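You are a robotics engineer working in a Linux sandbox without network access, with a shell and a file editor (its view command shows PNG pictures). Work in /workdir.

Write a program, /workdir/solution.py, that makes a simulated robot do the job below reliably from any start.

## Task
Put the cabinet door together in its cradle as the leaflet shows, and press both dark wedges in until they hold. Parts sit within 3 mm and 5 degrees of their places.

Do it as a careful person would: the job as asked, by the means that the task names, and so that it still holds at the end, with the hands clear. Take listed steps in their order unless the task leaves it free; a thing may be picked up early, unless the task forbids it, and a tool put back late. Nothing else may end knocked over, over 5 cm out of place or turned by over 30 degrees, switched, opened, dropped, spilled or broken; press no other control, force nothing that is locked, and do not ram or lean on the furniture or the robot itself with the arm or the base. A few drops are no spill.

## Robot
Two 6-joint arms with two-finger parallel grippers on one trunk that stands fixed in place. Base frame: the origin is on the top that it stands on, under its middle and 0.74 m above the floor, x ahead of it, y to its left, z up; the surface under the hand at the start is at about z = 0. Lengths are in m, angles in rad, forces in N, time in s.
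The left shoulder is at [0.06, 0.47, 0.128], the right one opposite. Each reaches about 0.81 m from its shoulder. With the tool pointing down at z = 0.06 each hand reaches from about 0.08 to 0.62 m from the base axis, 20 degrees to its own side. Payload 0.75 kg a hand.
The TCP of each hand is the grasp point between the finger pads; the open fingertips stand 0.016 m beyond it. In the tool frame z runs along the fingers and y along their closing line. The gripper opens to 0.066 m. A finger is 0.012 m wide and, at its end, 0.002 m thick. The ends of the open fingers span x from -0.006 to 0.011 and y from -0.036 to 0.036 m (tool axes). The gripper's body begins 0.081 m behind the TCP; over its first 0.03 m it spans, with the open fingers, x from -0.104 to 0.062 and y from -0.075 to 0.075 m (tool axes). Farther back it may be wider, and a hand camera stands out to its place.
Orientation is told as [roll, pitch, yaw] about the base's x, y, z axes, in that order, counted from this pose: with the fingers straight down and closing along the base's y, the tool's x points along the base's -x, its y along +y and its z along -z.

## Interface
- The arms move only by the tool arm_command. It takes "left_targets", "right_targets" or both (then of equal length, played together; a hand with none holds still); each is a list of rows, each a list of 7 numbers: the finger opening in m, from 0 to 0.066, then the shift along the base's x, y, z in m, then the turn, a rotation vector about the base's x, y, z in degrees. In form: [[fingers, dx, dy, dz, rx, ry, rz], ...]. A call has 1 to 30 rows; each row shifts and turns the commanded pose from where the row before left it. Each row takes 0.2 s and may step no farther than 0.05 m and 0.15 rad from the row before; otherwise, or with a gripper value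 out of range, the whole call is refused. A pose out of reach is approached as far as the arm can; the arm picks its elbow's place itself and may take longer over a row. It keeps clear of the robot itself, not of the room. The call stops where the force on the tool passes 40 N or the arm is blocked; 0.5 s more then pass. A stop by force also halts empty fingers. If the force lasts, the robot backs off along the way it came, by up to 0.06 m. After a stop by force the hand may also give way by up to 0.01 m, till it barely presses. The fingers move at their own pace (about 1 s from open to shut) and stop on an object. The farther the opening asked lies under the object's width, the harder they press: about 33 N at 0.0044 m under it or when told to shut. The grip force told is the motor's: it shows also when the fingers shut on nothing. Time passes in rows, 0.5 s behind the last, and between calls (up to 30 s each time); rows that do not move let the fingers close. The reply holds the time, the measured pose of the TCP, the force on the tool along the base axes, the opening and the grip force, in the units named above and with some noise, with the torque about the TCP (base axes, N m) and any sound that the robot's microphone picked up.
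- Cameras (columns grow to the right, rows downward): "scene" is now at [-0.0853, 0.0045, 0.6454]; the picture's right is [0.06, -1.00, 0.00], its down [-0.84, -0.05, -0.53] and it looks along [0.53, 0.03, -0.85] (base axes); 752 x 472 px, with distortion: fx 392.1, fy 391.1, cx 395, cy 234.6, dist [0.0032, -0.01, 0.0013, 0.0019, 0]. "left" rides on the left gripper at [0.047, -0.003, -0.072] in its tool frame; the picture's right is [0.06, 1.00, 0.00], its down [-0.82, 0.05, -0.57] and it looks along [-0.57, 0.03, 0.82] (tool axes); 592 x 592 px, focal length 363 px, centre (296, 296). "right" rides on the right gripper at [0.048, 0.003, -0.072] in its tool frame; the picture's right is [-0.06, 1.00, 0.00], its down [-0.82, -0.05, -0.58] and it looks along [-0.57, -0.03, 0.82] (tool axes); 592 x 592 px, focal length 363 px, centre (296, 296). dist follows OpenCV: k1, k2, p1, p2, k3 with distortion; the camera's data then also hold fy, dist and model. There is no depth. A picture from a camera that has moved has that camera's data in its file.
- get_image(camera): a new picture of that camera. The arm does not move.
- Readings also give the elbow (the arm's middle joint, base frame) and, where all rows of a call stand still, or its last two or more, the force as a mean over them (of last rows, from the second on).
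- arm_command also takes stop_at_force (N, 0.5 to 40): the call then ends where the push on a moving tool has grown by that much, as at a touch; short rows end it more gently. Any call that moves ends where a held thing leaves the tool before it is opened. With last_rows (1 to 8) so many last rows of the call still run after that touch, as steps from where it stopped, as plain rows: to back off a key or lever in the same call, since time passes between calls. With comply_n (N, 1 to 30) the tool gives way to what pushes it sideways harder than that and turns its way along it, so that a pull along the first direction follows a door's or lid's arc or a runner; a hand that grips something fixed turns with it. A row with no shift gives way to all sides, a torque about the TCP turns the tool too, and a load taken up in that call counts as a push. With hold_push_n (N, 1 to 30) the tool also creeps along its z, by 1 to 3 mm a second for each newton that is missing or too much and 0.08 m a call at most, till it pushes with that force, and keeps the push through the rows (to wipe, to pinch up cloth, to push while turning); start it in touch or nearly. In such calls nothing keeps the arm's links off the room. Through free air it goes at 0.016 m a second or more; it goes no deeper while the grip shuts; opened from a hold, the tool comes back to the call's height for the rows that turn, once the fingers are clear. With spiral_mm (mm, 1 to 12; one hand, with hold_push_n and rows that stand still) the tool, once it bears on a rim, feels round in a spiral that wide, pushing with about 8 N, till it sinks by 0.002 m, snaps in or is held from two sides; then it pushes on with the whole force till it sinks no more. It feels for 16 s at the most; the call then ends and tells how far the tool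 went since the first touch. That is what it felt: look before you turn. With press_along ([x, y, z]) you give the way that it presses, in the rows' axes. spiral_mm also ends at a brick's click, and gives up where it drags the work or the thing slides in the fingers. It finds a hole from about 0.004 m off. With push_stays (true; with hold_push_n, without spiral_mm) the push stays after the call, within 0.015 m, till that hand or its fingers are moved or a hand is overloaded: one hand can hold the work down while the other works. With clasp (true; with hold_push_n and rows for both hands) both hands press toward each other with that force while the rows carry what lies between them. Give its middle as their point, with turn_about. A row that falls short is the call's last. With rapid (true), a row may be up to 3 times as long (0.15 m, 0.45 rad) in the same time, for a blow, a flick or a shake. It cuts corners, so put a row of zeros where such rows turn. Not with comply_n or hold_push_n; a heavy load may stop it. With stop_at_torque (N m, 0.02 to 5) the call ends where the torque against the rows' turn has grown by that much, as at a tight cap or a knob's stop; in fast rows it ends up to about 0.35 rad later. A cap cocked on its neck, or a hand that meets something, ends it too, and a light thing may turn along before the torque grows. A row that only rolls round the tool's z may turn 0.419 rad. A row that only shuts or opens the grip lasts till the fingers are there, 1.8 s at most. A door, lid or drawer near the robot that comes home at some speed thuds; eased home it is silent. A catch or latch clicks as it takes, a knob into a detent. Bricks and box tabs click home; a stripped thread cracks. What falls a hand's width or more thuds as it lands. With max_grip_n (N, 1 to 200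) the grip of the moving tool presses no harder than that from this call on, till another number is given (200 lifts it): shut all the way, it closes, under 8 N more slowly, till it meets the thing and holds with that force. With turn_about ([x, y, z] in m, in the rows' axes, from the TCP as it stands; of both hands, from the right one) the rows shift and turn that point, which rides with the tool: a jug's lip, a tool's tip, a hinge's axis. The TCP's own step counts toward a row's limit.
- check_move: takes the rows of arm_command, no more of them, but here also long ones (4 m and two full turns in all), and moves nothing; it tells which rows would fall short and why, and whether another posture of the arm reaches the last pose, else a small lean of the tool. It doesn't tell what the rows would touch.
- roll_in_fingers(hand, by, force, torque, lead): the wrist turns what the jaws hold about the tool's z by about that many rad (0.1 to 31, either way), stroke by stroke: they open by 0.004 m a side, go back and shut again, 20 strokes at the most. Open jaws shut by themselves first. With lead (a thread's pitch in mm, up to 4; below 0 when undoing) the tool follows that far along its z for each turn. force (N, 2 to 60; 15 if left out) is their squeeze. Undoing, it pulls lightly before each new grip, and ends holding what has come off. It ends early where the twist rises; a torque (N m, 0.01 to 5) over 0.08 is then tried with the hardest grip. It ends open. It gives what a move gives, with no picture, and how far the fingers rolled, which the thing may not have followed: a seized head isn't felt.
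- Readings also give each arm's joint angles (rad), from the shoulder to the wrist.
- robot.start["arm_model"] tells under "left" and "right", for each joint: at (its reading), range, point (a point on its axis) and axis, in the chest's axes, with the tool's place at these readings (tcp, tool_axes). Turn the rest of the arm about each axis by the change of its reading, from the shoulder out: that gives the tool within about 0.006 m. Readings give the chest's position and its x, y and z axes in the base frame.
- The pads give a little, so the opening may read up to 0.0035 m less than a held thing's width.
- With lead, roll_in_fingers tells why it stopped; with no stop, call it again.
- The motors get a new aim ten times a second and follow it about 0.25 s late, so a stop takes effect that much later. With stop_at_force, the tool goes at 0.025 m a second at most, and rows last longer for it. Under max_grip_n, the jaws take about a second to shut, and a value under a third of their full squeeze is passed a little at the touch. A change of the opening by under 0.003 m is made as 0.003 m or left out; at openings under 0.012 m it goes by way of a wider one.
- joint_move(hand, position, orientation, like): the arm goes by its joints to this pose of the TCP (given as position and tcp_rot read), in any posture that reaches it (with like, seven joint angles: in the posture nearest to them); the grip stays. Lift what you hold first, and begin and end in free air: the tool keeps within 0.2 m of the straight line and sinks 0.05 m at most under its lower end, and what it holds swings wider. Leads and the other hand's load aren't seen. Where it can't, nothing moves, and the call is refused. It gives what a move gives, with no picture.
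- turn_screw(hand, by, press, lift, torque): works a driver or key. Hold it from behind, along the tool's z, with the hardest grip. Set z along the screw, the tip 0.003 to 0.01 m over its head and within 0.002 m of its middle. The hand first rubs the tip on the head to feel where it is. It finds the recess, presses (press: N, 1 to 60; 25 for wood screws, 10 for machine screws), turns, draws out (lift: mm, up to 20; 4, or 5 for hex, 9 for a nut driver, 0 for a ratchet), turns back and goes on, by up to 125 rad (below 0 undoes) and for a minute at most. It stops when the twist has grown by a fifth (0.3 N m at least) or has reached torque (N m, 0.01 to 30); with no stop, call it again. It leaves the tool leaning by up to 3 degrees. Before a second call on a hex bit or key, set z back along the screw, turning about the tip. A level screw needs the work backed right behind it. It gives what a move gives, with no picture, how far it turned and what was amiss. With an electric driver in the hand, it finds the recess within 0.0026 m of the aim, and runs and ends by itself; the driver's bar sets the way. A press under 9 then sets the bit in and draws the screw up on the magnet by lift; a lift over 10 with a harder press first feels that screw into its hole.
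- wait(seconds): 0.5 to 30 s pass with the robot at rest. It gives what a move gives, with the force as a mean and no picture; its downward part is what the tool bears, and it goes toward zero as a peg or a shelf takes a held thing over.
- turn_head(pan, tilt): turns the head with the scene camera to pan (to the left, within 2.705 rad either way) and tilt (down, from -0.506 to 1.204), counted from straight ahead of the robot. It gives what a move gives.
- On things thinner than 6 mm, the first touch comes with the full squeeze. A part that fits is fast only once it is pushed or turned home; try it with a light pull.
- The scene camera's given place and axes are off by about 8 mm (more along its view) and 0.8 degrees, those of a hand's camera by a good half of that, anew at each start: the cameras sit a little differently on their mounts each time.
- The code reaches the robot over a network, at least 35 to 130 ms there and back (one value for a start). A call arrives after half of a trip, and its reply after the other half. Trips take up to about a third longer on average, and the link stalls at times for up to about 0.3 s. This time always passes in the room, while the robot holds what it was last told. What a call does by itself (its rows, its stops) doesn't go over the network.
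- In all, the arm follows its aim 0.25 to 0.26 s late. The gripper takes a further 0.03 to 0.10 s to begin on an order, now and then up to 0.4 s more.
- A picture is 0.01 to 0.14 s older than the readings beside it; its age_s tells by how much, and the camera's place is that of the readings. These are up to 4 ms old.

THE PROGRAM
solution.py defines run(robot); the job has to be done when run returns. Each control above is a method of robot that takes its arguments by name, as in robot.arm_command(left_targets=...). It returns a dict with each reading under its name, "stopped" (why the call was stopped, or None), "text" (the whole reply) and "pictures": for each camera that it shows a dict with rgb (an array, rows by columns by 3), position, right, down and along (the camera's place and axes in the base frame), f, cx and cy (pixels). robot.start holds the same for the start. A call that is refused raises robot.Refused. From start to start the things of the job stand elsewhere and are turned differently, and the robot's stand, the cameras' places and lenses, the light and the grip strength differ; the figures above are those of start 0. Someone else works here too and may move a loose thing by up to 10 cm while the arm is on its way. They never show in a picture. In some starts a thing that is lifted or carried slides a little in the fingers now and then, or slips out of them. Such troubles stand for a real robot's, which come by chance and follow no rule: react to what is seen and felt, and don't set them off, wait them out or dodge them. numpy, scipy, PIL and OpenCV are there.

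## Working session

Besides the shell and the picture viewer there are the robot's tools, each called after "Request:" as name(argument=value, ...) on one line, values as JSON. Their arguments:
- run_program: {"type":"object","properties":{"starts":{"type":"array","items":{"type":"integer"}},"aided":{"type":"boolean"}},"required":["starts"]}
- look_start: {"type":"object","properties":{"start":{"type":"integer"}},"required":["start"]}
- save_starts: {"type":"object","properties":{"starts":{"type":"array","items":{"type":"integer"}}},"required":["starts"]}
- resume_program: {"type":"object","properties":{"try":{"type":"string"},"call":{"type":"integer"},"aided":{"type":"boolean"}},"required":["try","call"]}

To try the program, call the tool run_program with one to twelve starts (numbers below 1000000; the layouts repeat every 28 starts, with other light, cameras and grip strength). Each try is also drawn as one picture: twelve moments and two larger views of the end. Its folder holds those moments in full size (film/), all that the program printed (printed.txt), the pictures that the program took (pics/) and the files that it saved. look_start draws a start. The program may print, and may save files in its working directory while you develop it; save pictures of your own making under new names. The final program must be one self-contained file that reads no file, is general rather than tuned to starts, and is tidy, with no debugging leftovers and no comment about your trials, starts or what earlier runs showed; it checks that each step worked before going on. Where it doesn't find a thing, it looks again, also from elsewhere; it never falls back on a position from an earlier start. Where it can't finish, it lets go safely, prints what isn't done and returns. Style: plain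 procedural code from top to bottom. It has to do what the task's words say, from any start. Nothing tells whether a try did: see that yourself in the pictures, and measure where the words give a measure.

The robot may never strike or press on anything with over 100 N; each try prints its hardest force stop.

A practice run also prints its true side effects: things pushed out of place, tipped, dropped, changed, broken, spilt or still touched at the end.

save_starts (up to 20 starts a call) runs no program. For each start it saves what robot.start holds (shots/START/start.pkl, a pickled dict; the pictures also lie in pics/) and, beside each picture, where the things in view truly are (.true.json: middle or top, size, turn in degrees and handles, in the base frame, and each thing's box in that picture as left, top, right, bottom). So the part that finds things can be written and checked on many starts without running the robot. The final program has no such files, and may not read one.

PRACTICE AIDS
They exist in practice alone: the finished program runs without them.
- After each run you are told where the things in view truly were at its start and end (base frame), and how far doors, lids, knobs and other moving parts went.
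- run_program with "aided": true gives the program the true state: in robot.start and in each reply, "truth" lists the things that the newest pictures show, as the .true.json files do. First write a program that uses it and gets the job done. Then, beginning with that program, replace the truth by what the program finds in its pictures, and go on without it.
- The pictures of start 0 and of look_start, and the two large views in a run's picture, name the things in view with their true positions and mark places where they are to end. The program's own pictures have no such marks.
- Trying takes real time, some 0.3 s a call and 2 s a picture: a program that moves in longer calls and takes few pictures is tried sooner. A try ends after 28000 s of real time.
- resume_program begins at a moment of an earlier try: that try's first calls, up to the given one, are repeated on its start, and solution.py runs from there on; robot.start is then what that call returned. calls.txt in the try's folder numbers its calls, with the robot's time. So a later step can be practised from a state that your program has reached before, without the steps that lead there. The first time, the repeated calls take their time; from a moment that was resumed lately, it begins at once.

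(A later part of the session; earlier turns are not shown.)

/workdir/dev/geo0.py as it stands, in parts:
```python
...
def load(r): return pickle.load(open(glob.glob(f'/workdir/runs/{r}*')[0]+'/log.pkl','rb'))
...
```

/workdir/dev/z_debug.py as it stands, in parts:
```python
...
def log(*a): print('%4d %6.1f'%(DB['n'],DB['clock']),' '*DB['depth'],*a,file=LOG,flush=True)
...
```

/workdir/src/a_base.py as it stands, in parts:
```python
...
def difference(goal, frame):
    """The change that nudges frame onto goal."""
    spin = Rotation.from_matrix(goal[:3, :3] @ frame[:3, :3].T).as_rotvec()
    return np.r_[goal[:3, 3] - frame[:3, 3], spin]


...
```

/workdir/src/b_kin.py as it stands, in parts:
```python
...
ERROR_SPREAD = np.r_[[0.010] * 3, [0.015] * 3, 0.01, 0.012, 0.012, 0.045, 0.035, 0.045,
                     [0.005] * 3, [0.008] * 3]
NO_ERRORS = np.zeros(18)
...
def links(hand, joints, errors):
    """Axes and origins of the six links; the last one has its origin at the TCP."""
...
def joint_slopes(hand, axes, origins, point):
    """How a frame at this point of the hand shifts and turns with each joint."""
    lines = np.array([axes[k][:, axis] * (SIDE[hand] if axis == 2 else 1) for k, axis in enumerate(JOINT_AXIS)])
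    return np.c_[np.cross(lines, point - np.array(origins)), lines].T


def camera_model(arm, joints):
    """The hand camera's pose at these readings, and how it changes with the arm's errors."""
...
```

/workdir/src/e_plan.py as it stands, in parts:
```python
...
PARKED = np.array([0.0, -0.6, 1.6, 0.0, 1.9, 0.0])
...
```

```bash
cd /workdir/runs; cat > ../dev/lg.sh <<'E'
#!/bin/bash
# lg.sh RUN from to [all]
f=/workdir/runs/$1/log.txt
if [ -n "$4" ]; then awk -v a=$2 -v b=$3 '$1>=a && $1<=b' $f | cut -c1-210; else awk -v a=${2:-0} -v b=${3:-99999} '$1>=a && $1<=b' $f | grep -vE "^ *[0-9]+ +[0-9.]+ +(steer|snap|edge|settle|groove_c|close_on|deliver|check_placed|lower|REFUSED|-> [0-9.]+$)" | sed -E 's/^ *([0-9]+) +[0-9.]+ +/\1 /' | cut -c1-200; fi
E
chmod +x ../dev/lg.sh; ../dev/lg.sh 013_start1 330; echo; ../dev/lg.sh 013_start20 40 150;  ../dev/lg.sh 013_start20 400
```

```text
331 take_one ['panel 1', 'panel 2']
331 pick panel 1 right clx ap[ 0.   0.3 -1. ] pin[  0 -24  32] cost 0.7
338 refit panel 1 True 337:s0.73 w0.48 n19 338:s0.88 w0.51 n88 moved [-0.4 0.2 -0.0|0.3 0.9 -0.1] [ 320.73 -301.07   73.95]
348 -> width 0.0155
352 refit panel 1 True 351:s0.91 w0.43 n43 352:s0.88 w0.55 n70 moved [-0.2 0.1 0.3|-0.5 -0.2 -0.1] [ 318.9  -301.8   137.97]
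352 put panel 1 right seat [303.77 -46.18 116.  ] cost 0.4
366 refit panel 1 True 364:s0.93 w0.60 n73 362:s0.91 w0.42 n170 moved [0.5 -0.0 0.2|-0.5 0.2 -0.1] seat [0.3 -0.1 182.2|-1.0 0.3 0.0]
370 refit panel 1 True 369:s0.91 w0.42 n170 moved [-0.2 -0.2 0.5|0.2 -0.1 0.0] seat [-0.3 -0.0 176.8|-0.4 -0.3 0.1]
390 wiggle 27.5
391 -> [27.56 27.67]
398 refit panel 1 True 397:s0.83 w0.45 n74 moved [0.1 1.1 -0.4|0.9 0.3 0.1] seat [0.2 2.2 4.2|1.0 -0.4 0.1]
404 refit panel 1 True 402:s0.95 w0.54 n89 403:s0.78 w0.39 n91 moved [-0.1 -0.5 -4.0|-0.1 0.2 -0.1] seat [0.0 1.7 0.3|1.0 -0.2 -0.1]
412 take_one ['panel 2']
412 pick panel 2 right clx ap[ 0. -0. -1.] pin[0 0 0] cost 1.4
418 refit panel 2 True 417:s0.82 w0.37 n30 418:s0.82 w0.55 n110 moved [-0.1 -0.1 -0.3|-0.0 0.6 -0.0] [ 384.98 -301.81   73.67]
428 -> width 0.0155
432 refit panel 2 True 431:s0.93 w0.49 n53 432:s0.75 w0.44 n80 moved [0.1 -0.3 2.0|-0.3 -0.9 -0.1] [ 384.84 -302.04  137.39]
432 hand_over to left clx ap[-0.  -0.3  1. ] pin[  0   0 -32]
439 refit panel 2 True 438:s0.47 w0.24 n78 439:s0.92 w0.57 n92 moved [0.3 -0.1 0.4|0.6 0.5 0.3] [ 200.25 -149.41  348.54]
447 refit panel 2 True 447:s0.88 w0.58 n61 moved [-0.4 1.3 -0.8|-0.3 0.2 -0.0] [ 199.   -148.2   347.51]
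457 -> width 0.0155
462 refit panel 2 True 461:s0.89 w0.53 n99 462:s0.85 w0.45 n17 moved [-1.5 0.7 0.7|0.3 0.1 -0.1] [ 198.28 -149.76  346.21]
464 put panel 2 left seat [304.75 103.81 116.  ] cost 0.0
479 refit panel 2 True 477:s0.88 w0.59 n83 475:s0.84 w0.44 n104 moved [-0.5 -0.9 -0.5|0.6 0.3 -0.1] seat [-2.2 0.2 184.5|0.5 0.8 0.2]
488 refit panel 2 True 487:s0.87 w0.44 n107 moved [0.2 -0.2 0.2|0.1 -0.1 -0.1] seat [0.4 0.1 176.4|0.4 -0.1 -0.5]
495 wiggle 123.8
496 -> [128.61 127.44]
498 wiggle 121.5
499 -> [125.9  124.59]
518 refit panel 2 True 517:s0.78 w0.48 n61 moved [-0.1 0.1 0.1|0.4 -0.1 0.2] seat [0.0 -0.5 2.4|1.5 1.0 0.1]
524 refit panel 2 True 522:s0.96 w0.53 n106 523:s0.80 w0.48 n100 moved [-0.1 1.5 -1.6|-0.6 -0.4 0.2] seat [-0.1 1.1 0.8|0.9 0.5 0.3]
532 take_one ['upper stile']
532 pick upper stile right clx ap[ 0.   0.5 -0.9] pin[0 0 8] cost 0.1
539 refit upper stile True 538:s0.77 w0.74 n19 539:s0.93 w0.76 n42 moved [-0.1 1.1 0.7|-0.1 0.1 -0.0] [471.78 -78.31  21.9 ]
549 -> width 0.0195
553 refit upper stile True 552:s0.82 w0.72 n47 553:s0.88 w0.73 n23 moved [-0.3 2.4 -1.3|-0.5 -0.1 -0.0] [469.55 -80.93  79.14]
553 put upper stile right seat [304.26  28.81 199.5 ] cost 0.0
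565 refit upper stile True 563:s0.80 w0.79 n12 561:s0.90 w0.69 n109 moved [0.0 -1.8 0.3|-0.2 -0.0 -0.0] seat [0.5 -3.0 48.4|-1.1 0.4 -0.1]
573 refit upper stile True 572:s0.88 w0.71 n114 moved [0.1 -0.0 -0.0|0.0 -0.4 0.1] seat [-0.5 0.4 48.5|0.5 -0.3 0.2]
578 wiggle 28.8
579 -> [29.2  29.36]
587 refit upper stile True 586:s0.91 w0.72 n93 moved [0.3 0.4 -0.1|-0.1 -0.3 -0.3] seat [0.5 0.3 -0.4|0.0 -0.6 -0.4]
593 refit upper stile True 591:s0.84 w0.70 n22 592:s0.95 w0.74 n111 moved [0.2 -0.1 -0.2|0.0 -0.4 0.3] seat [0.7 0.2 -0.5|0.0 -1.0 -0.1]
599 take_one ['wedge 1', 'wedge 2']
599 pick wedge 1 right clx ap[ 0.   0.7 -0.7] pin[ 0  0 14] cost 0.4
605 refit wedge 1 True 604:s0.00 w0.00 n0 605:s0.89 w0.78 n41 moved [0.2 -1.0 1.2|-0.1 0.0 0.4] [ 237.56 -259.79   29.2 ]
615 -> width 0.0062
619 refit wedge 1 True 618:s0.00 w0.00 n0 619:s0.80 w0.77 n12 moved [0.1 1.3 -0.3|0.9 0.0 0.0] [ 237.12 -258.8    96.43]
619 put wedge 1 right seat [ 303.17 -139.18  207.6 ] cost 0.0
630 refit wedge 1 True 628:s0.75 w0.65 n17 626:s0.94 w0.77 n59 moved [0.4 -0.3 -0.8|-2.7 -0.1 1.2] seat [-0.2 -1.4 47.4|2.8 -0.3 1.3]
639 refit wedge 1 True 638:s0.93 w0.73 n57 moved [-0.4 -0.3 -0.8|0.7 0.1 0.1] seat [1.3 0.8 41.5|-1.0 0.2 0.1]
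646 refit wedge 1 False 645:s0.00 w0.00 n0 moved [0.0 0.0 0.0|0.0 0.0 0.0] seat [1.2 -0.1 13.8|-0.4 0.2 0.4]
646 !! the wedge can't be made out in the hand
646 !! the wedge can't be made out in the hand
646 put wedge 1 right seat [ 303.17 -139.18  207.6 ] cost 0.0
659 refit wedge 1 True 657:s0.71 w0.58 n11 655:s0.90 w0.74 n38 moved [-0.2 0.2 0.2|1.4 0.3 -0.3] seat [-1.3 0.4 47.4|-1.3 -0.7 -0.5]
663 refit wedge 1 True 662:s0.86 w0.72 n53 moved [-0.0 -0.2 -0.0|-1.8 0.4 -2.0] seat [0.3 0.1 40.8|2.1 -0.4 -1.9]
665 wiggle 33.2
666 -> [34.21]
672 refit wedge 1 False 671:s0.00 w0.00 n0 moved [0.0 0.0 0.0|0.0 0.0 0.0] seat [0.4 -0.2 12.6|-0.2 -0.1 -0.0]
672 !! the wedge can't be made out in the hand
672 !! the wedge can't be made out in the hand
672 put wedge 1 right seat [ 303.17 -139.18  207.6 ] cost 0.0
685 refit wedge 1 True 683:s0.72 w0.65 n15 681:s0.90 w0.72 n55 moved [-0.1 0.6 1.5|-0.7 0.1 -1.2] seat [-0.9 -0.0 48.7|1.0 -0.2 -1.4]
694 refit wedge 1 True 693:s0.80 w0.63 n51 moved [0.2 0.3 -1.3|1.2 0.1 -0.1] seat [0.7 0.7 38.9|-1.3 -0.8 -0.2]
702 refit wedge 1 True 701:s0.93 w0.72 n51 moved [-0.1 -0.5 -0.5|0.4 0.4 -0.6] seat [-0.3 0.4 39.9|-0.5 -0.4 -0.6]
704 wiggle 33.2
705 -> [32.21]
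711 refit wedge 1 False 710:s0.00 w0.00 n0 moved [0.0 0.0 0.0|0.0 0.0 0.0] seat [1.6 0.1 12.2|0.8 -0.7 0.2]
711 !! the wedge can't be made out in the hand
711 !! the wedge can't be made out in the hand
716 end

60 find leaflet
60 -> score 0.66 s0.60 w0.48 n115 [630.61 -42.3   -3.67]
60 find upper stile
60 -> score 1.20 s0.86 w0.70 n284 [192.57  40.46  22.28]
60 find rail
60 -> score 1.08 s0.83 w0.58 n296 [401.48 204.87   9.29]
60 find rail
60 -> score 1.08 s0.75 w0.54 n341 [93.16 87.99  9.48]
60 find rail
60 -> score 1.00 s0.76 w0.62 n174 [290.24 467.71   9.68]
60 -> [array([ 3.18, 11.44,  0.13, -2.11, -0.96, 17.32, -7.7 ,  1.06,  0.6 , 45.33, 40.12, 20.32, -2.17,  5.17, -2.4 , -6.63,  5.33, -1.24]), array([ -0.61,   7.9 ,   1.78,  -1.93,  -7.75,  11.38,   5
62 take_one ['upper stile']
62 pick upper stile right clx ap[ 0. -0. -1.] pin[0 0 8] cost 0.0
68 refit upper stile True 67:s0.67 w0.65 n42 68:s0.82 w0.67 n70 moved [-0.3 0.5 0.5|-0.1 -0.1 0.0] [192.32  40.91  22.75]
78 -> width 0.0195
79 STOPPED arm_command stopped in row 7 (right hand): the held thing left the tool; the commanded pose is now the measured one
79 !! the upper stile slipped out of the hand
79 !! the upper stile slipped out of the hand
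94 find upper stile
94 -> score 1.17 s0.80 w0.68 n247 [192.44  37.69  22.85]
94 take_one ['upper stile']
94 pick upper stile left clx ap[ 0.   0.3 -1. ] pin[0 0 0] cost 0.0
101 refit upper stile True 100:s0.72 w0.68 n44 101:s0.85 w0.72 n59 moved [0.3 -0.5 -0.9|-0.2 -0.3 -0.1] [192.77  37.15  21.95]
111 -> width 0.0195
115 refit upper stile True 114:s0.94 w0.78 n44 115:s0.88 w0.77 n39 moved [-0.2 -0.7 0.5|-0.3 0.3 0.1] [193.49  39.21  82.16]
115 set_down 
119 refit upper stile True 118:s0.85 w0.74 n37 119:s0.92 w0.74 n45 moved [1.5 0.2 0.5|0.0 0.2 0.1] [168.66  55.98  82.79]
127 refit upper stile True 126:s0.82 w0.73 n63 127:s0.91 w0.77 n43 moved [-1.7 -0.8 -0.1|-0.1 -0.1 -0.3] [164.82  55.8   22.39]
134 take_one ['rail 1', 'rail 2', 'rail 3']
134 pick rail 3 left cly ap[ 0.9 -0.  -0.5] pin[-4  0  0] cost 0.5
139 refit rail 3 True 138:s0.75 w0.63 n52 139:s0.89 w0.65 n119 moved [0.5 -0.4 -0.5|-0.9 -0.6 -0.1] [290.7  467.32   9.16]
149 -> width 0.0445
400 refit rail 1 True 400:s0.85 w0.60 n105 moved [7.3 -0.8 2.3|-0.6 0.4 0.2] [156.54  62.1  407.24]
405 refit rail 1 True 405:s0.79 w0.55 n111 moved [7.1 -3.7 4.8|1.0 1.6 -3.8] [136.16 -21.81 406.06]
405 put rail 1 left seat [263.44 191.66 117.  ] cost 0.1
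418 refit rail 1 True 416:s0.71 w0.72 n11 414:s0.71 w0.52 n95 moved [-0.6 -2.5 -10.1|0.2 0.7 0.8] seat [0.2 2.4 44.4|-0.6 -0.3 0.4]
426 refit rail 1 True 425:s0.69 w0.50 n96 moved [-0.4 0.4 -0.6|-0.0 -0.3 -0.2] seat [0.5 -0.6 47.7|-0.4 0.3 0.5]
439 refit rail 1 True 438:s0.77 w0.49 n80 moved [0.6 -0.7 0.8|0.8 2.0 0.7] seat [-0.1 1.6 0.3|-1.2 -1.5 1.4]
445 refit rail 1 True 443:s0.72 w0.63 n22 444:s0.80 w0.51 n93 moved [-0.1 0.3 -0.3|-0.9 -0.9 -0.3] seat [0.0 1.3 0.0|-0.3 -0.6 1.2]
454 take_one ['panel 1', 'panel 2']
454 pick panel 1 right clx ap[ 0.   0.3 -1. ] pin[ 0  0 32] cost 0.3
461 refit panel 1 True 460:s0.76 w0.49 n18 461:s0.89 w0.50 n110 moved [-0.2 -0.0 -0.6|0.2 0.7 -0.0] [ 288.89 -288.06   73.39]
470 -> width 0.0152
474 refit panel 1 True 473:s0.91 w0.43 n31 474:s0.70 w0.44 n84 moved [-0.1 -0.6 2.2|-0.0 -0.4 -0.1] [ 287.02 -289.07  138.89]
474 put panel 1 right seat [266.56 -33.32 116.  ] cost 0.0
486 refit panel 1 True 484:s0.78 w0.49 n90 482:s0.77 w0.39 n162 moved [0.8 0.7 2.6|-0.6 0.2 0.2] seat [1.3 -1.2 188.2|-0.5 0.1 0.2]
495 refit panel 1 True 494:s0.84 w0.40 n162 moved [0.1 0.6 0.6|0.1 0.0 -0.0] seat [0.0 1.3 178.0|0.3 -0.3 -0.2]
521 refit panel 1 True 520:s0.73 w0.46 n38 moved [-0.6 0.8 -1.5|1.8 -0.2 -0.0] seat [0.8 2.8 2.0|1.3 0.4 -0.1]
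527 refit panel 1 True 525:s0.96 w0.55 n109 526:s0.82 w0.37 n80 moved [-1.0 -1.1 -0.6|0.2 -0.6 -0.0] seat [-0.2 1.8 1.4|1.5 -0.1 -0.2]
527 push_home panel 1
538 refit panel 1 True 536:s0.95 w0.56 n56 537:s0.71 w0.43 n38 moved [-1.6 0.1 3.3|-1.1 -0.1 0.0] seat [-1.8 1.9 4.7|0.4 -0.2 -0.1]
546 press [-0.  -0.  -7.5] moved [-0.4 -0.4 -0.1|-0.1 0.1 -0.2] F [ 1. -2. 10.]
547 press [ -0.  -0. -12.] moved [-0.0 -0.0 -0.0|-0.2 -0.1 -0.1] F [ 2. -6. 15.]
548 press [ -0.  -0. -15.] moved [0.3 0.0 -0.0|-0.2 -0.2 0.0] F [ 3. -4. 18.]
549 press [ -0.  -0. -15.] moved [0.0 0.0 0.0|0.0 0.0 0.0] F [ 2. -5. 18.]
550 press [-0.  -0.  -4.5] moved [-0.0 0.0 0.1|-0.1 -0.0 0.1] F [ 1. -0.  9.]
555 refit panel 1 True 553:s0.95 w0.57 n56 554:s0.56 w0.39 n45 moved [-2.6 -0.0 0.4|0.7 3.7 0.9] seat [-4.3 1.8 2.7|1.1 3.5 0.7]
555 push_home panel 1
555 !! the panel can't be reached from above
555 push_home panel 1
555 !! the panel can't be reached from above
558 end
```

View /workdir/runs/013_start1/film.png

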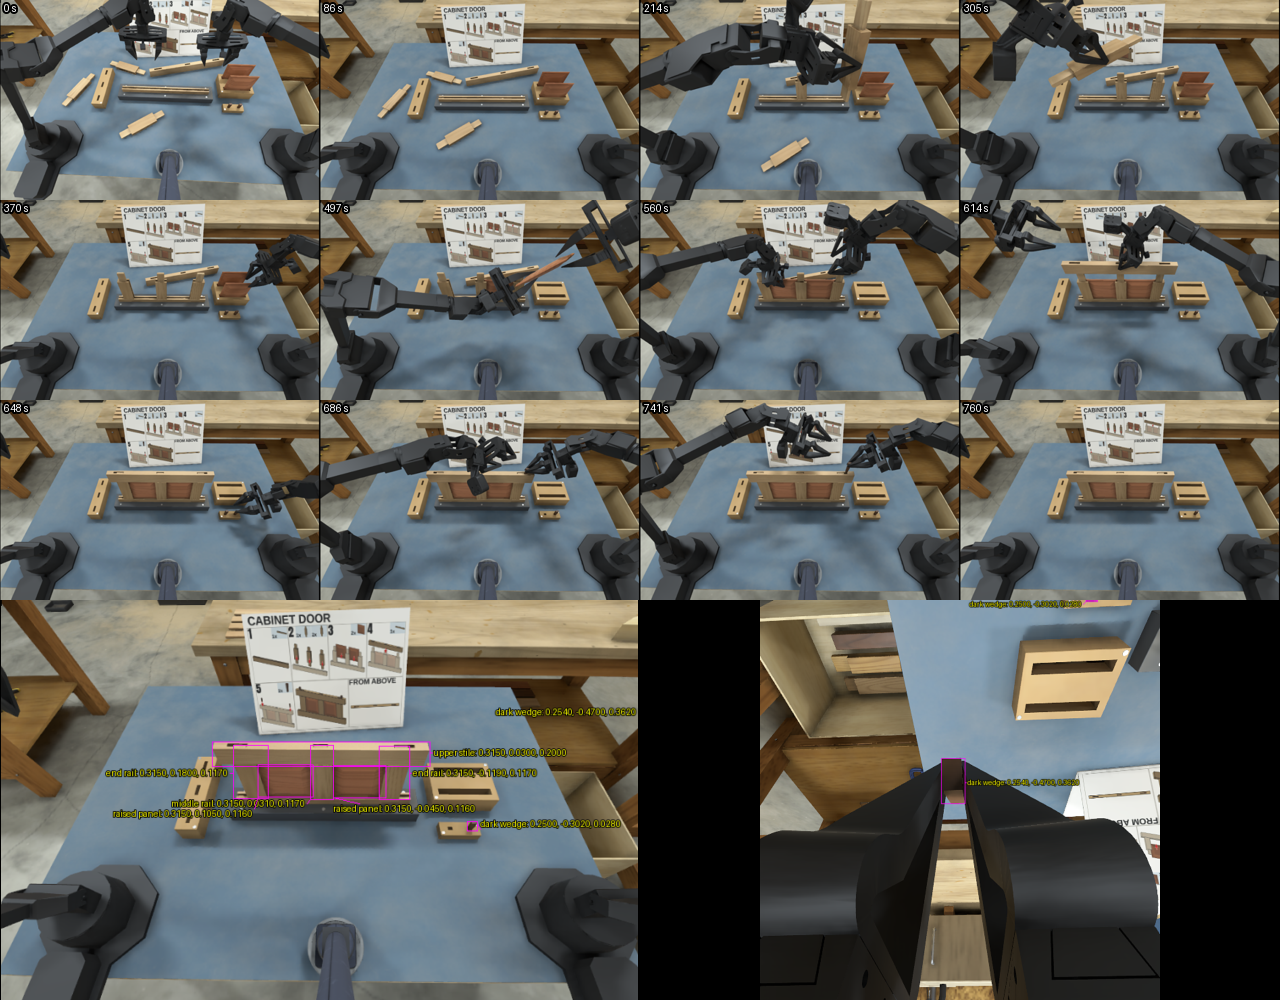

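```bash
cd /workdir; python - <<'E'
import pickle,numpy as np
np.set_printoptions(precision=3,suppress=True,linewidth=200)
L=pickle.load(open('runs/013_start6/log.pkl','rb'))
for n,k,a,r,m in L['calls'][:8]:
    h=a['hand'];print(n,h,np.array(a['like']),np.array(r[h+'_joint angles']),np.array(a['position']),r[h+'_position'],r['stopped'])
L=pickle.load(open('runs/013_start13/log.pkl','rb'))
for n,k,a,r,m in L['calls']:
    if 357<=n<=377: print(n,k,r['right_width'],r['right_grip_force'],r['right_contact_force'],r['right_position'])
E
dev/lg.sh 013_start13 359 363 a; dev/lg.sh 013_start1 55 330 | cut -c1-170;
```

```text
1 left [ 0.975  0.501  0.     0.246 -0.     2.095  0.969] [0.977 0.529 0.    0.255 0.003 2.094 0.969] [0.318 0.09  0.391] [0.3205, 0.0831, 0.3766] None
2 right [ 0.656 -0.377  0.     1.407  0.     1.814  0.653] [ 0.663 -0.365  0.     1.412 -0.003  1.817  0.658] [ 0.267 -0.311  0.393] [0.2679, -0.3082, 0.3875] None
3 left [ 1.006  0.494  0.     0.285 -0.193  1.439  0.71 ] [ 1.     0.599  0.     0.124 -0.187  1.529  0.702] [0.393 0.015 0.459] [0.3983, 0.0107, 0.444] None
4 left [ 0.667  0.184  0.     0.608 -0.125  1.649  0.468] [ 0.668  0.508  0.     0.035 -0.136  1.97   0.429] [0.433 0.208 0.471] [0.443, 0.1989, 0.4578] None
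5 left [ 0.334 -0.211  0.     1.1   -0.063  1.773  0.234] [ 0.379  0.403  0.     0.03  -0.096  2.215  0.23 ] [0.367 0.377 0.446] [0.4307, 0.3392, 0.4772] None
6 left [ 0.    -0.606  0.     1.592  0.     1.898  0.   ] [ 0.379  0.403  0.     0.03  -0.096  2.215  0.23 ] [0.239 0.47  0.381] [0.4305, 0.3392, 0.4773] None
7 left [ 0.378  0.364  0.     0.115 -0.097  2.117  0.23 ] [ 0.374  0.391  0.     0.094 -0.096  2.131  0.225] [0.442 0.336 0.483] [0.4468, 0.3357, 0.4756] None
8 left [ 0.38   0.476  0.     0.288 -0.023  1.947  0.333] [ 0.377  0.541  0.     0.175 -0.031  2.011  0.326] [0.509 0.295 0.402] [0.5113, 0.2971, 0.3981] None
357 arm_command 0.04 0.0 [0.6, 0.8, 1.4] [0.3317, -0.3345, 0.1065]
358 arm_command 0.0154 33.3 [1.1, -0.7, 5.6] [0.3317, -0.3342, 0.1056]
359 wait 0.0154 33.5 [0.6, -1.3, 4.8] [0.3317, -0.3342, 0.1056]
360 arm_command 0.0096 33.2 [-0.1, 0.3, -3.6] [0.3318, -0.3348, 0.1687]
361 wait 0.0094 32.6 [0.7, -0.6, -1.3] [0.3328, -0.3346, 0.171]
364 arm_command 0.0094 32.9 [0.6, 0.6, -3.7] [0.3327, -0.3356, 0.2091]
365 joint_move 0.0082 32.6 [-0.3, 0.1, -3.7] [0.3041, -0.3442, 0.3124]
366 joint_move 0.007 33.3 [-2.5, -2.5, -3.5] [0.2336, -0.1155, 0.3811]
367 arm_command 0.007 33.3 [-0.8, -2.6, -2.4] [0.2334, -0.1149, 0.3823]
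368 wait 0.007 33.0 [-1.5, -2.0, -2.7] [0.2334, -0.1147, 0.3825]
371 joint_move 0.007 32.7 [-0.7, -1.1, -2.3] [0.2332, -0.1146, 0.3833]
372 joint_move 0.007 32.8 [-1.4, -0.5, -2.1] [0.2332, -0.1144, 0.3835]
373 joint_move 0.007 32.9 [0.1, -1.4, -2.5] [0.2332, -0.1143, 0.3837]
374 joint_move 0.007 33.1 [-0.1, -1.4, -2.2] [0.2331, -0.1143, 0.3837]
375 joint_move 0.007 33.3 [-1.1, -1.0, -2.8] [0.2331, -0.1143, 0.3838]
376 wait 0.007 33.0 [-1.3, -1.3, -1.8] [0.233, -0.1142, 0.3839]
 359  404.1     -> width 0.0154
 360  406.1    steer r [0.0 0.0 65.0|0.0 0.0 0.0] miss [-1.4 0.0 -1.5|-0.3 0.6 0.5] F [-0.  0. -4.]
 362  407.2    snap scene s0.93 n199 [-0.0 -0.0 0.0|0.0 -0.0 0.0] 
 363  407.2    snap right s0.95 n151 [-0.2 0.0 -0.6|0.0 -0.0 -0.0] 
 363  407.2    refit panel 1 True 362:s0.85 w0.46 n31 363:s0.74 w0.49 n73 moved [-0.2 1.0 -27.3|0.9 -0.4 -0.3] [ 320.78 -293.06  109.69]
 363  407.2  deliver 
 363  407.2   hand_over to left clx ap[-0.  -0.3  1. ] pin[  0   0 -32]
61 find leaflet
61 -> score 0.66 s0.84 w0.50 n119 [663.21  19.83   4.65]
61 find upper stile
61 -> score 1.20 s0.88 w0.73 n170 [471.85 -79.38  21.19]
61 find rail
61 -> score 1.09 s0.91 w0.67 n384 [148.68 121.28   9.87]
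61 find rail
61 -> score 1.05 s0.83 w0.63 n249 [322.51 456.63   9.82]
61 find rail
61 -> score 1.07 s0.76 w0.57 n276 [468.06 241.62   9.18]
61 -> [array([ -7.53,   0.71,   0.84,   3.02,   3.21,  -5.2 ,   2.31,   0.8 ,  -7.59, -10.47,  16.2 ,  27.35,  -1.58,  -2.99,  -4.26,   2.83,  -5.64,  -0.49]), array([-15
65 take_one ['rail 1', 'rail 2', 'rail 3']
65 pick rail 1 right cly ap[0.9 0.  0.5] pin[-4  0  0] cost 0.5
71 refit rail 1 False 70:s0.00 w0.00 n46 71:s0.00 w0.00 n135 moved [0.0 0.0 0.0|0.0 0.0 0.0] [148.68 121.28   9.87]
71 !! the rail is not where it was
71 !! the rail is not where it was
86 find rail
86 -> score 1.05 s0.86 w0.64 n317 [64.97 87.32  9.97]
86 take_one ['rail 1', 'rail 2', 'rail 3']
86 pick rail 2 left cly ap[0.9 0.  0.5] pin[-4  0  0] cost 0.5
90 refit rail 2 True 89:s0.68 w0.59 n53 90:s0.86 w0.63 n119 moved [-1.0 1.9 -0.9|-0.7 -0.6 -0.1] [321.55 458.54   8.92]
100 -> width 0.0443
104 refit rail 2 True 103:s0.78 w0.58 n57 104:s0.92 w0.59 n82 moved [0.5 -0.3 0.5|0.3 0.7 0.1] [320.41 457.6   74.55]
108 refit rail 2 True 108:s0.88 w0.56 n75 moved [0.4 -0.3 0.1|0.3 0.0 0.7] [131.59  78.24 432.02]
113 refit rail 2 True 113:s0.92 w0.67 n110 moved [3.7 0.2 -3.0|1.0 0.9 1.0] [140.01  58.86 435.97]
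113 put rail 2 left seat [304.26  28.81 117.  ] cost 0.1
127 refit rail 2 True 125:s0.75 w0.70 n21 123:s0.90 w0.60 n70 moved [-1.8 4.4 -2.1|0.4 -0.9 0.3] seat [-3.5 4.8 50.9|0.4 -0.7 0.3]
135 refit rail 2 True 134:s0.94 w0.61 n65 moved [-0.5 -0.3 -0.8|0.0 -0.1 -0.0] seat [-0.7 1.1 46.6|-0.3 -0.3 -0.4]
145 refit rail 2 True 144:s0.85 w0.66 n91 moved [1.1 -1.6 2.2|0.7 0.8 0.7] seat [0.9 -1.9 0.7|0.9 0.8 0.8]
151 refit rail 2 True 149:s0.84 w0.70 n41 150:s0.89 w0.67 n99 moved [-0.8 1.1 -0.5|-0.8 -0.6 -0.5] seat [0.1 -0.8 0.2|0.1 0.2 0.2]
158 take_one ['rail 1', 'rail 3']
158 pick rail 3 left cly ap[1.  0.  0.3] pin[-4  0  0] cost 0.6
163 refit rail 3 True 162:s0.68 w0.54 n44 163:s0.89 w0.56 n115 moved [-0.3 0.9 -0.9|0.9 0.8 -0.0] [467.73 242.55   8.3 ]
173 -> width 0.0446
177 refit rail 3 True 176:s0.67 w0.50 n36 177:s0.91 w0.63 n116 moved [0.1 0.2 0.5|0.3 0.3 -0.1] [465.59 243.21  70.74]
182 refit rail 3 True 182:s0.83 w0.56 n44 moved [2.4 -0.9 -2.2|0.5 0.1 -0.6] [143.74 -88.76 432.14]
182 -> -0.0027842522
186 refit rail 3 True 186:s0.89 w0.57 n106 moved [0.5 2.3 1.9|-0.3 0.4 0.1] [139.31 126.21 383.96]
186 put rail 3 left seat [ 303.29 -121.18  117.  ] cost 1.0
200 refit rail 3 True 198:s0.67 w0.70 n18 196:s0.83 w0.55 n81 moved [-1.5 -2.2 0.5|0.3 0.0 0.5] seat [0.3 -2.2 54.0|0.3 0.0 0.7]
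208 refit rail 3 True 207:s0.85 w0.57 n79 moved [0.8 -0.3 -0.2|-0.2 -0.3 -0.4] seat [0.8 0.6 46.2|-0.0 -0.3 -0.1]
216 refit rail 3 True 215:s0.83 w0.52 n80 moved [-0.7 0.1 0.1|0.2 0.4 0.4] seat [-0.2 1.4 49.2|0.1 0.7 0.4]
224 refit rail 3 True 223:s0.88 w0.56 n85 moved [0.6 0.2 0.1|-0.3 -0.2 -0.1] seat [0.9 -0.1 40.9|0.5 0.2 -0.2]
232 refit rail 3 True 231:s0.87 w0.63 n104 moved [-0.2 -0.3 1.0|0.2 0.1 -0.1] seat [0.9 -1.4 0.8|0.7 0.5 -0.0]
238 refit rail 3 True 236:s0.79 w0.67 n21 237:s0.93 w0.60 n123 moved [-0.2 0.6 -0.7|-0.7 -0.8 -0.5] seat [0.7 -0.8 0.1|0.0 -0.3 -0.5]
248 take_one ['rail 1']
248 pick rail 1 left cly ap[ 0.9 -0.  -0.5] pin[-4  0  0] cost 0.6
254 refit rail 1 True 253:s0.85 w0.60 n52 254:s0.90 w0.66 n131 moved [-0.3 0.3 -0.8|0.7 0.4 0.0] [64.65 87.65  9.21]
264 -> width 0.0446
268 refit rail 1 True 267:s0.71 w0.44 n46 268:s0.95 w0.59 n83 moved [-0.3 0.7 0.5|-0.3 -0.6 -0.1] [65.05 87.59 73.98]
273 refit rail 1 True 273:s0.80 w0.56 n123 moved [1.2 -0.9 0.6|-0.1 0.2 0.2] [149.6   58.37 431.67]
277 refit rail 1 True 277:s0.78 w0.59 n97 moved [1.6 -0.5 0.8|0.0 0.1 -0.5] [162.01  46.76 413.21]
277 put rail 1 left seat [305.24 178.81 117.  ] cost 0.1
288 refit rail 1 True 286:s0.65 w0.68 n20 284:s0.89 w0.62 n85 moved [-2.2 -1.0 -0.6|0.0 -0.2 0.8] seat [1.7 1.2 52.9|-0.2 0.0 0.4]
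296 refit rail 1 True 295:s0.93 w0.63 n81 moved [-0.1 -0.0 1.0|-0.1 -0.3 0.2] seat [-0.7 1.4 52.1|-0.2 0.1 0.4]
304 refit rail 1 True 303:s0.87 w0.66 n82 moved [0.2 0.2 0.2|0.1 0.2 0.2] seat [0.1 1.1 49.0|-0.8 -0.3 0.7]
317 refit rail 1 True 316:s0.85 w0.68 n63 moved [-0.3 -0.0 -0.5|0.1 1.5 -0.1] seat [-1.3 0.8 0.4|-0.7 -1.1 0.8]
323 refit rail 1 True 321:s0.85 w0.65 n38 322:s0.93 w0.69 n77 moved [-1.2 0.7 -0.1|-0.4 -0.6 -0.2] seat [-0.1 0.1 0.4|-0.4 -0.6 0.5]
```

```bash
cd /workdir; dev/lg.sh 013_start20 150 400 | cut -c1-170; dev/lg.sh 013_start13 124 133 a
```

```text
153 refit rail 3 True 152:s0.69 w0.55 n49 153:s0.93 w0.60 n80 moved [0.7 -0.2 0.0|0.2 1.0 0.3] [288.81 468.9   73.47]
158 refit rail 3 True 158:s0.85 w0.62 n121 moved [6.1 -10.7 -2.1|-0.7 0.2 2.2] [136.95  12.56 418.63]
162 refit rail 3 True 162:s0.84 w0.56 n100 moved [10.0 -10.0 -0.4|0.9 1.9 -3.4] [143.46  56.48 398.75]
162 hand_over to right clx ap[-0.   0.7  0.7] pin[  0   0 -16]
167 refit rail 3 True 166:s0.81 w0.58 n23 167:s0.85 w0.70 n51 moved [0.4 -4.4 1.8|1.6 -0.1 1.9] [ 141.52 -101.06  375.17]
172 refit rail 3 True 172:s0.67 w0.64 n70 moved [-5.4 3.5 -3.2|-1.9 1.9 -0.2] [135.84 -98.09 370.29]
182 -> width 0.0191
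187 refit rail 3 True 186:s0.80 w0.66 n58 187:s0.88 w0.72 n63 moved [-0.8 0.2 -0.7|1.8 -1.5 -0.5] [135.95 -99.21 371.35]
189 put rail 3 right seat [265.52  41.67 117.  ] cost 0.0
201 refit rail 3 True 199:s0.90 w0.62 n59 197:s0.86 w0.59 n107 moved [-1.3 -2.9 0.8|0.8 -0.5 -0.0] seat [-1.8 -2.5 53.8|0.6 -0.2 -0.3]
209 refit rail 3 True 208:s0.85 w0.56 n101 moved [0.0 0.2 -0.2|0.1 -0.1 -0.1] seat [-0.9 -0.9 47.5|0.7 -0.4 0.1]
217 wiggle -2.0
218 -> [0.58]
221 refit rail 3 True 220:s0.84 w0.59 n61 moved [0.2 -0.5 2.9|-1.1 0.4 -0.0] seat [-0.0 -0.5 3.5|-0.9 0.3 -0.1]
227 refit rail 3 True 225:s0.80 w0.72 n43 226:s0.88 w0.64 n93 moved [-0.0 -0.7 -2.9|1.4 -0.5 -0.0] seat [-0.1 -1.2 0.7|0.5 -0.2 -0.1]
234 take_one ['rail 1', 'rail 2']
234 pick rail 2 left cly ap[ 1. -0. -0.] pin[-4  0  0] cost 0.7
240 refit rail 2 True 239:s0.73 w0.54 n72 240:s0.87 w0.58 n123 moved [-0.2 -0.2 -0.4|-0.8 -0.7 0.1] [92.92 87.81  9.08]
250 -> width 0.0445
254 refit rail 2 True 253:s0.77 w0.46 n45 254:s0.83 w0.56 n97 moved [-0.3 0.8 -0.8|0.6 -0.5 -0.1] [91.88 90.3  73.65]
257 refit rail 2 True 257:s0.79 w0.55 n96 moved [5.4 -3.2 -0.2|-0.5 0.9 -0.1] [133.87  31.1  404.38]
261 refit rail 2 True 261:s0.85 w0.71 n116 moved [12.6 -6.9 7.1|0.5 1.3 0.1] [145.6   78.28 421.53]
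261 hand_over to right clx ap[ 0.   0.5 -0.9] pin[ 0  0 16]
266 refit rail 2 True 265:s0.77 w0.46 n27 266:s0.81 w0.61 n50 moved [-1.5 -0.4 -1.2|-0.2 -0.2 -2.2] [185.41 122.97 289.69]
272 refit rail 2 True 272:s0.76 w0.58 n77 moved [0.8 2.9 -5.7|0.9 -0.6 1.1] [185.57 126.17 283.56]
282 -> width 0.0191
287 refit rail 2 True 286:s0.67 w0.64 n18 287:s0.77 w0.65 n54 moved [-0.6 -0.4 -0.5|0.1 0.5 -0.0] [185.66 126.43 282.63]
289 put rail 2 right seat [ 267.6  -108.31  117.  ] cost 0.0
303 refit rail 2 True 301:s0.81 w0.62 n82 299:s0.90 w0.58 n91 moved [-0.7 -0.8 1.0|0.3 -0.2 0.2] seat [-1.0 -1.6 54.8|0.2 0.1 0.1]
311 refit rail 2 True 310:s0.88 w0.55 n95 moved [-0.2 0.1 -0.1|0.2 -0.1 -0.2] seat [1.2 -0.1 48.8|0.1 -0.2 0.3]
325 refit rail 2 True 324:s0.90 w0.62 n84 moved [-0.1 -1.4 -0.6|-0.6 0.2 -0.1] seat [0.7 0.3 0.3|-0.5 0.3 -0.3]
331 refit rail 2 True 329:s0.84 w0.63 n72 330:s0.82 w0.60 n98 moved [-0.3 -0.5 -0.1|0.3 -0.2 0.1] seat [0.3 -0.2 0.2|-0.2 0.1 -0.2]
338 take_one ['rail 1']
338 pick rail 1 left cly ap[ 0.9 -0.  -0.5] pin[-4  0  0] cost 0.5
344 refit rail 1 True 343:s0.68 w0.57 n38 344:s0.90 w0.65 n119 moved [0.2 -0.3 0.6|-0.9 0.2 -0.1] [401.73 204.54   9.9 ]
354 -> width 0.0445
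358 refit rail 1 True 357:s0.74 w0.54 n28 358:s0.94 w0.66 n81 moved [-0.2 -0.4 -0.4|0.7 -0.5 0.3] [401.62 204.7   73.54]
359 STOPPED joint_move stopped (left hand): the held thing left the tool; the commanded pose is now the measured one
359 !! the rail slipped out of the hand
375 find rail
375 -> score 1.05 s0.69 w0.57 n248 [441.36 136.52   9.76]
375 take_one ['rail 1']
375 pick rail 1 left cly ap[ 1.  -0.  -0.3] pin[-4  0  0] cost 0.6
380 refit rail 1 True 379:s0.72 w0.61 n50 380:s0.94 w0.61 n112 moved [0.5 0.2 -0.8|0.1 0.2 -0.0] [441.82 136.74   8.98]
390 -> width 0.0445
394 refit rail 1 True 393:s0.77 w0.54 n63 394:s0.83 w0.62 n90 moved [-0.1 0.8 -1.0|-0.0 0.7 -0.1] [441.23 137.93  69.46]
400 refit rail 1 True 400:s0.85 w0.60 n105 moved [7.3 -0.8 2.3|-0.6 0.4 0.2] [156.54  62.1  407.24]
 124  145.6    snap scene s0.93 n98 [0.0 -0.0 -0.0|0.0 0.0 -0.0] 
 124  145.6    refit rail 2 True 123:s0.64 w0.63 n22 moved [0.3 0.2 -0.4|0.1 0.0 -0.1] seat [-0.5 0.9 49.0|-0.6 -0.3 0.7]
 124  145.6    lower 
 125  148.1     edge [[-0.0, 0.1, 5.0]] -> [[0.0, 0.8, 0.3]] F [ 0. -2. -1.]
 126  149.1     edge [[0.0, 0.8, 5.0]] -> [[0.6, 0.7, -0.1]] F [ 1. -0. -1.]
 127  150.1     edge [[0.6, 0.7, 5.0]] -> [[1.0, 0.1, 1.0]] F [0. 1. 2.]
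 128  151.2     edge [[1.0, 0.1, 5.0]] -> [[3.3, 0.0, 5.0]] F [-2.  5. 10.]
 128  151.2     wiggle 30.2
 129  155.4      -> [34.89]
 130  156.4     edge [[2.3, -0.4, 5.0]] -> [[3.5, -0.6, 5.0]] F [-2.  5.  8.]
 130  156.4     wiggle 29.9
 131  160.6      -> [34.83]
 132  161.7     edge [[2.7, 0.4, 5.0]] -> [[3.7, 0.2, 5.0]] F [-3.  5.  9.]
 132  161.7     wiggle 29.8
 133  165.9      -> [29.67]
```

```bash
cd /workdir; cat dev/lib.py | head -20; cat > dev/cal3.py <<'E'
exec(open('/workdir/dev/lib.py').read())
from scipy.optimize import least_squares
def torques(hand,q):
    axes,origins=links(hand,q,NO_ERRORS)
    com=origins[5]-0.1*axes[5][:,2]-0.01*axes[5][:,0]
    return -joint_slopes(hand,axes,origins,com)[2]
def model(arm,q,p,kind):
    e=p[:18].copy();x=p[18:].reshape(-1,6);t=torques(arm['hand'],q)
    for k,v in zip(kind,x):
        e[6:12]+=v*{'b':np.tanh(t/0.003),'c':t/np.array([1,.4,.3,.1,.1,.01]),'g':q-PARKED,'s':np.sin(q),'o':np.cos(q),'S':np.sin(2*q),'O':np.cos(2*q)}[k]
    return camera_model({**arm,'errors':e},q)[0]
for run in sys.argv[1:]:
    job=pickle.load(open(sorted(glob.glob(f'/workdir/runs/{run}/ck_*.pkl'))[-1],'rb'))
    for h,arm in job['arms'].items():
        S=arm['sightings'];R=[np.linalg.cholesky(t).T for _,_,t in S]
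        print(run,h,len(S))
        for kind in ('','b','c','g','so','bc'):
            sp=np.r_[ERROR_SPREAD,[0.02]*6*len(kind)]
            def res(p): return np.r_[np.concatenate([r@difference(s[1],model(arm,s[0],p,kind)) for s,r in zip(S,R)]),p/sp]
            o=least_squares(res,np.r_[arm['errors'],np.zeros(6*len(kind))],loss='soft_l1',f_scale=2,x_scale=sp,max_nfev=8)
            D=np.array([difference(s[1],model(arm,s[0],o.x,kind)) for s in S])
            print('  %-3s cost %.0f'%(kind,o.cost),'rms mm %.2f deg %.2f'%(np.sqrt(np.median((D[:,:3]**2).sum(1)))*1000,np.degrees(np.sqrt(np.median((D[:,3:]**2).sum(1))))),(o.x[6:12]*1000).round(0),(o.x[18:]*1000).round(0))
E
export OMP_NUM_THREADS=1 OPENBLAS_NUM_THREADS=1; time python dev/cal3.py 013_start20 013_start13 013_start1; python - <<'E'
import pickle,numpy as np
Q=np.array([[np.delete(pickle.load(open(f'/workdir/shots/{s}/start.pkl','rb'))[h+'_joint angles'],2) for h in('left','right')] for s in range(40)])
print(Q.min(0),Q.max(0),np.sort(Q[:,:,2].ravel())[:12])
E
```

```text
import sys,pickle,glob,json,time,os
SRC=sorted(glob.glob('/workdir/src/[a-z]_*.py'))
for f in SRC: exec(compile(open(f).read(),f,'exec'),globals())
np.set_printoptions(precision=3,suppress=True,linewidth=200)
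def grid(ims,cols,path='/workdir/v/a.png',scale=1):
    h=max(i.shape[0] for i in ims);w=max(i.shape[1] for i in ims);rows=(len(ims)+cols-1)//cols
    o=np.zeros((rows*h,cols*w,3),np.uint8)
    for k,i in enumerate(ims): o[k//cols*h:k//cols*h+i.shape[0],k%cols*w:k%cols*w+i.shape[1]]=i
    cv2.imwrite(path,cv2.resize(o,None,fx=scale,fy=scale,interpolation=cv2.INTER_AREA)[...,::-1])
def truth_of(st): return json.load(open(f'/workdir/shots/{st}/pics/000_scene.true.json'))['things']
def cradle_of(truth):
    low=[t for t in truth if t['name']=='lower stile']
    c=low[0]['centre'] if low else np.round(np.mean([t['centre'] for t in truth if 'panel' in t['name']],0)-[.051,-.33,0],3)
    return shift(c[0],c[1])
def true_bodies(truth):
    C=cradle_of(truth);b={k:(SHAPES[k],C@shift(*v)) for k,v in JIG.items()}
    for i,t in enumerate(truth):
        k={'upper stile':'upper stile','end rail':'rail','middle rail':'rail','raised panel':'panel','dark wedge':'wedge','door leaflet':'leaflet'}.get(t['name'])
        R=rotation([0,0,np.radians(t['yaw']+90)])@rotation([0,np.radians(t['tilt'] if t['tilt']>5 else 0),0]);c=list(t['centre'])
        if k=='leaflet': c[2]=0
013_start20 left 27
      cost 11 rms mm 0.50 deg 0.08 [-7.  1.  1. 45. 39. 21.] []
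  b   cost 11 rms mm 0.44 deg 0.08 [-7.  0.  0. 45. 40. 21.] [ 0.  1.  1. -0. -0.  0.]
  c   cost 10 rms mm 0.48 deg 0.07 [-7. -1. -2. 45. 39. 21.] [0. 2. 3. 0. 0. 1.]
  g   cost 10 rms mm 0.43 deg 0.08 [-7. -0.  2. 45. 39. 21.] [ 0.  1. -1. -0. -1. -0.]
  so  cost 9 rms mm 0.43 deg 0.07 [-7.  0.  1. 45. 35. 21.] [ 1.  1.  1. -0.  4. -0. -0. -0.  2.  0.  2. -0.]
  bc  cost 10 rms mm 0.48 deg 0.07 [-7. -0. -0. 45. 40. 21.] [-0. -1. -1. -0. -0. -1. -0.  2.  3.  0.  1.  2.]
013_start20 right 23
      cost 16 rms mm 0.40 deg 0.10 [  5.  11.   2.  -9. -42. -29.] []
  b   cost 13 rms mm 0.61 deg 0.11 [  5.   3.   1.  -9. -42. -29.] [-0.  7.  1. -1. -0. -0.]
  c   cost 13 rms mm 0.80 deg 0.11 [  5.   6.   3.  -9. -43. -29.] [-0.  3.  0.  0.  1. -1.]
  g   cost 12 rms mm 0.60 deg 0.11 [  5.   9.   4.  -9. -44. -29.] [-1.  0. -2. -1. -1. -0.]
  so  cost 10 rms mm 0.57 deg 0.09 [  5.   5.   7. -12. -38. -30.] [-1.  1. -4.  1. -6.  0.  0.  4.  2.  3. -1.  0.]
  bc  cost 11 rms mm 0.60 deg 0.09 [  5.   2.   1.  -9. -42. -29.] [-0.  5.  2. -2. -0.  2.  0.  2.  0.  3.  1. -4.]
013_start13 left 16
      cost 7 rms mm 0.33 deg 0.07 [  0.  -2.  -2. -12.  10. -71.] []
  b   cost 6 rms mm 0.32 deg 0.07 [  0.  -1.  -1. -12.  10. -70.] [-0. -2. -2. -1. -1.  1.]
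  c   cost 6 rms mm 0.31 deg 0.08 [  0.  -2.  -4. -11.  10. -70.] [ 0. -1.  1. -1. -1.  3.]
  g   cost 6 rms mm 0.37 deg 0.05 [ -0.  -4.  -2. -12.  10. -71.] [ 1.  1. -1.  1. -1. -0.]
  so  cost 5 rms mm 0.32 deg 0.05 [ -1.  -1.  -1. -13.  11. -71.] [ 3.  0. -2.  1. -1. -0.  1. -3.  0.  3.  1. -0.]
  bc  cost 6 rms mm 0.31 deg 0.07 [  0.  -0.  -1. -11.  10. -70.] [ 0. -1. -3. -1. -0. -1.  0. -1.  2.  1. -1.  5.]
013_start13 right 28
      cost 13 rms mm 0.53 deg 0.07 [ -6.  -4. -10.  76. -10.  -9.] []
  b   cost 13 rms mm 0.51 deg 0.07 [ -6.  -1.  -3.  76. -10.  -9.] [-0. -3. -7.  0.  0.  0.]
  c   cost 13 rms mm 0.49 deg 0.07 [ -6.  -6. -11.  76. -11. -10.] [0. 1. 2. 2. 1. 0.]
  g   cost 12 rms mm 0.45 deg 0.07 [ -6.  -5.  -9.  76. -12. -10.] [-0.  0. -0. -0. -1. -0.]
  so  cost 11 rms mm 0.41 deg 0.06 [ -6.  -2. -10.  77.  -9.  -9.] [ 1. -0.  1. -1. -3. -1.  1. -4. -0. -1.  0.  0.]
  bc  cost 12 rms mm 0.52 deg 0.07 [ -6.  -2.  -3.  76. -11. -10.] [-0. -5. -9.  0. -0.  2. -0.  1.  3.  1.  1. -3.]
013_start1 left 27
      cost 7 rms mm 0.26 deg 0.05 [  3.   1.  -7. -11.  17.  30.] []
  b   cost 7 rms mm 0.27 deg 0.06 [  3.   0.  -2. -11.  17.  30.] [ 0.  1. -5.  0.  1.  1.]
  c   cost 7 rms mm 0.29 deg 0.07 [  3.   0.  -6. -11.  17.  30.] [0. 1. 0. 1. 1. 1.]
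  g   cost 7 rms mm 0.33 deg 0.07 [  3.  -0.  -5. -11.  18.  30.] [ 1.  1. -0. -0.  0. -0.]
  so  cost 7 rms mm 0.38 deg 0.07 [  4.  -1.  -7. -12.  16.  30.] [-0.  1.  1. -0.  2. -0. -1.  1. -0.  1.  1.  0.]
  bc  cost 6 rms mm 0.26 deg 0.05 [  3.   0.  -2. -11.  16.  30.] [-0.  1. -5. -0.  1.  3. -0.  1.  1.  2.  1. -5.]
013_start1 right 38
      cost 13 rms mm 0.34 deg 0.06 [ -0.   5.  10. -16. -21. -21.] []
  b   cost 12 rms mm 0.34 deg 0.06 [ -0.   1.   3. -16. -21. -21.] [-0.  4.  7.  0.  0. -1.]
  c   cost 10 rms mm 0.43 deg 0.07 [ -0.   3.   9. -16. -21. -21.] [-0.  1.  2.  2.  2. -1.]
  g   cost 11 rms mm 0.36 deg 0.06 [ -0.   5.  11. -16. -22. -21.] [-0. -0. -1. -1. -1. -0.]
  so  cost 10 rms mm 0.38 deg 0.06 [ -1.   3.  12. -15. -22. -21.] [ 1.  0. -1. -1.  1. -1.  1.  2.  1. -0.  1. -0.]
  bc  cost 10 rms mm 0.43 deg 0.07 [ -0.   1.   2. -16. -21. -21.] [ 0.  2.  7.  0. -0.  0. -0.  1.  2.  2.  2. -2.]
[[-0.003 -0.068  0.253 -0.003  1.492 -0.005]
 [ 0.161 -0.246  1.173 -0.002  1.609  0.157]] [[1.100e+00 8.190e-01 1.735e+00 2.000e-03 2.096e+00 1.091e+00]
 [8.880e-01 1.900e-01 1.682e+00 2.000e-03 1.913e+00 8.810e-01]] [0.253 0.454 0.468 0.548 0.632 0.634 0.679 0.702 0.709 0.714 0.721 0.724]
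real	0m33.847s
user	0m33.352s
sys	0m0.270s
```

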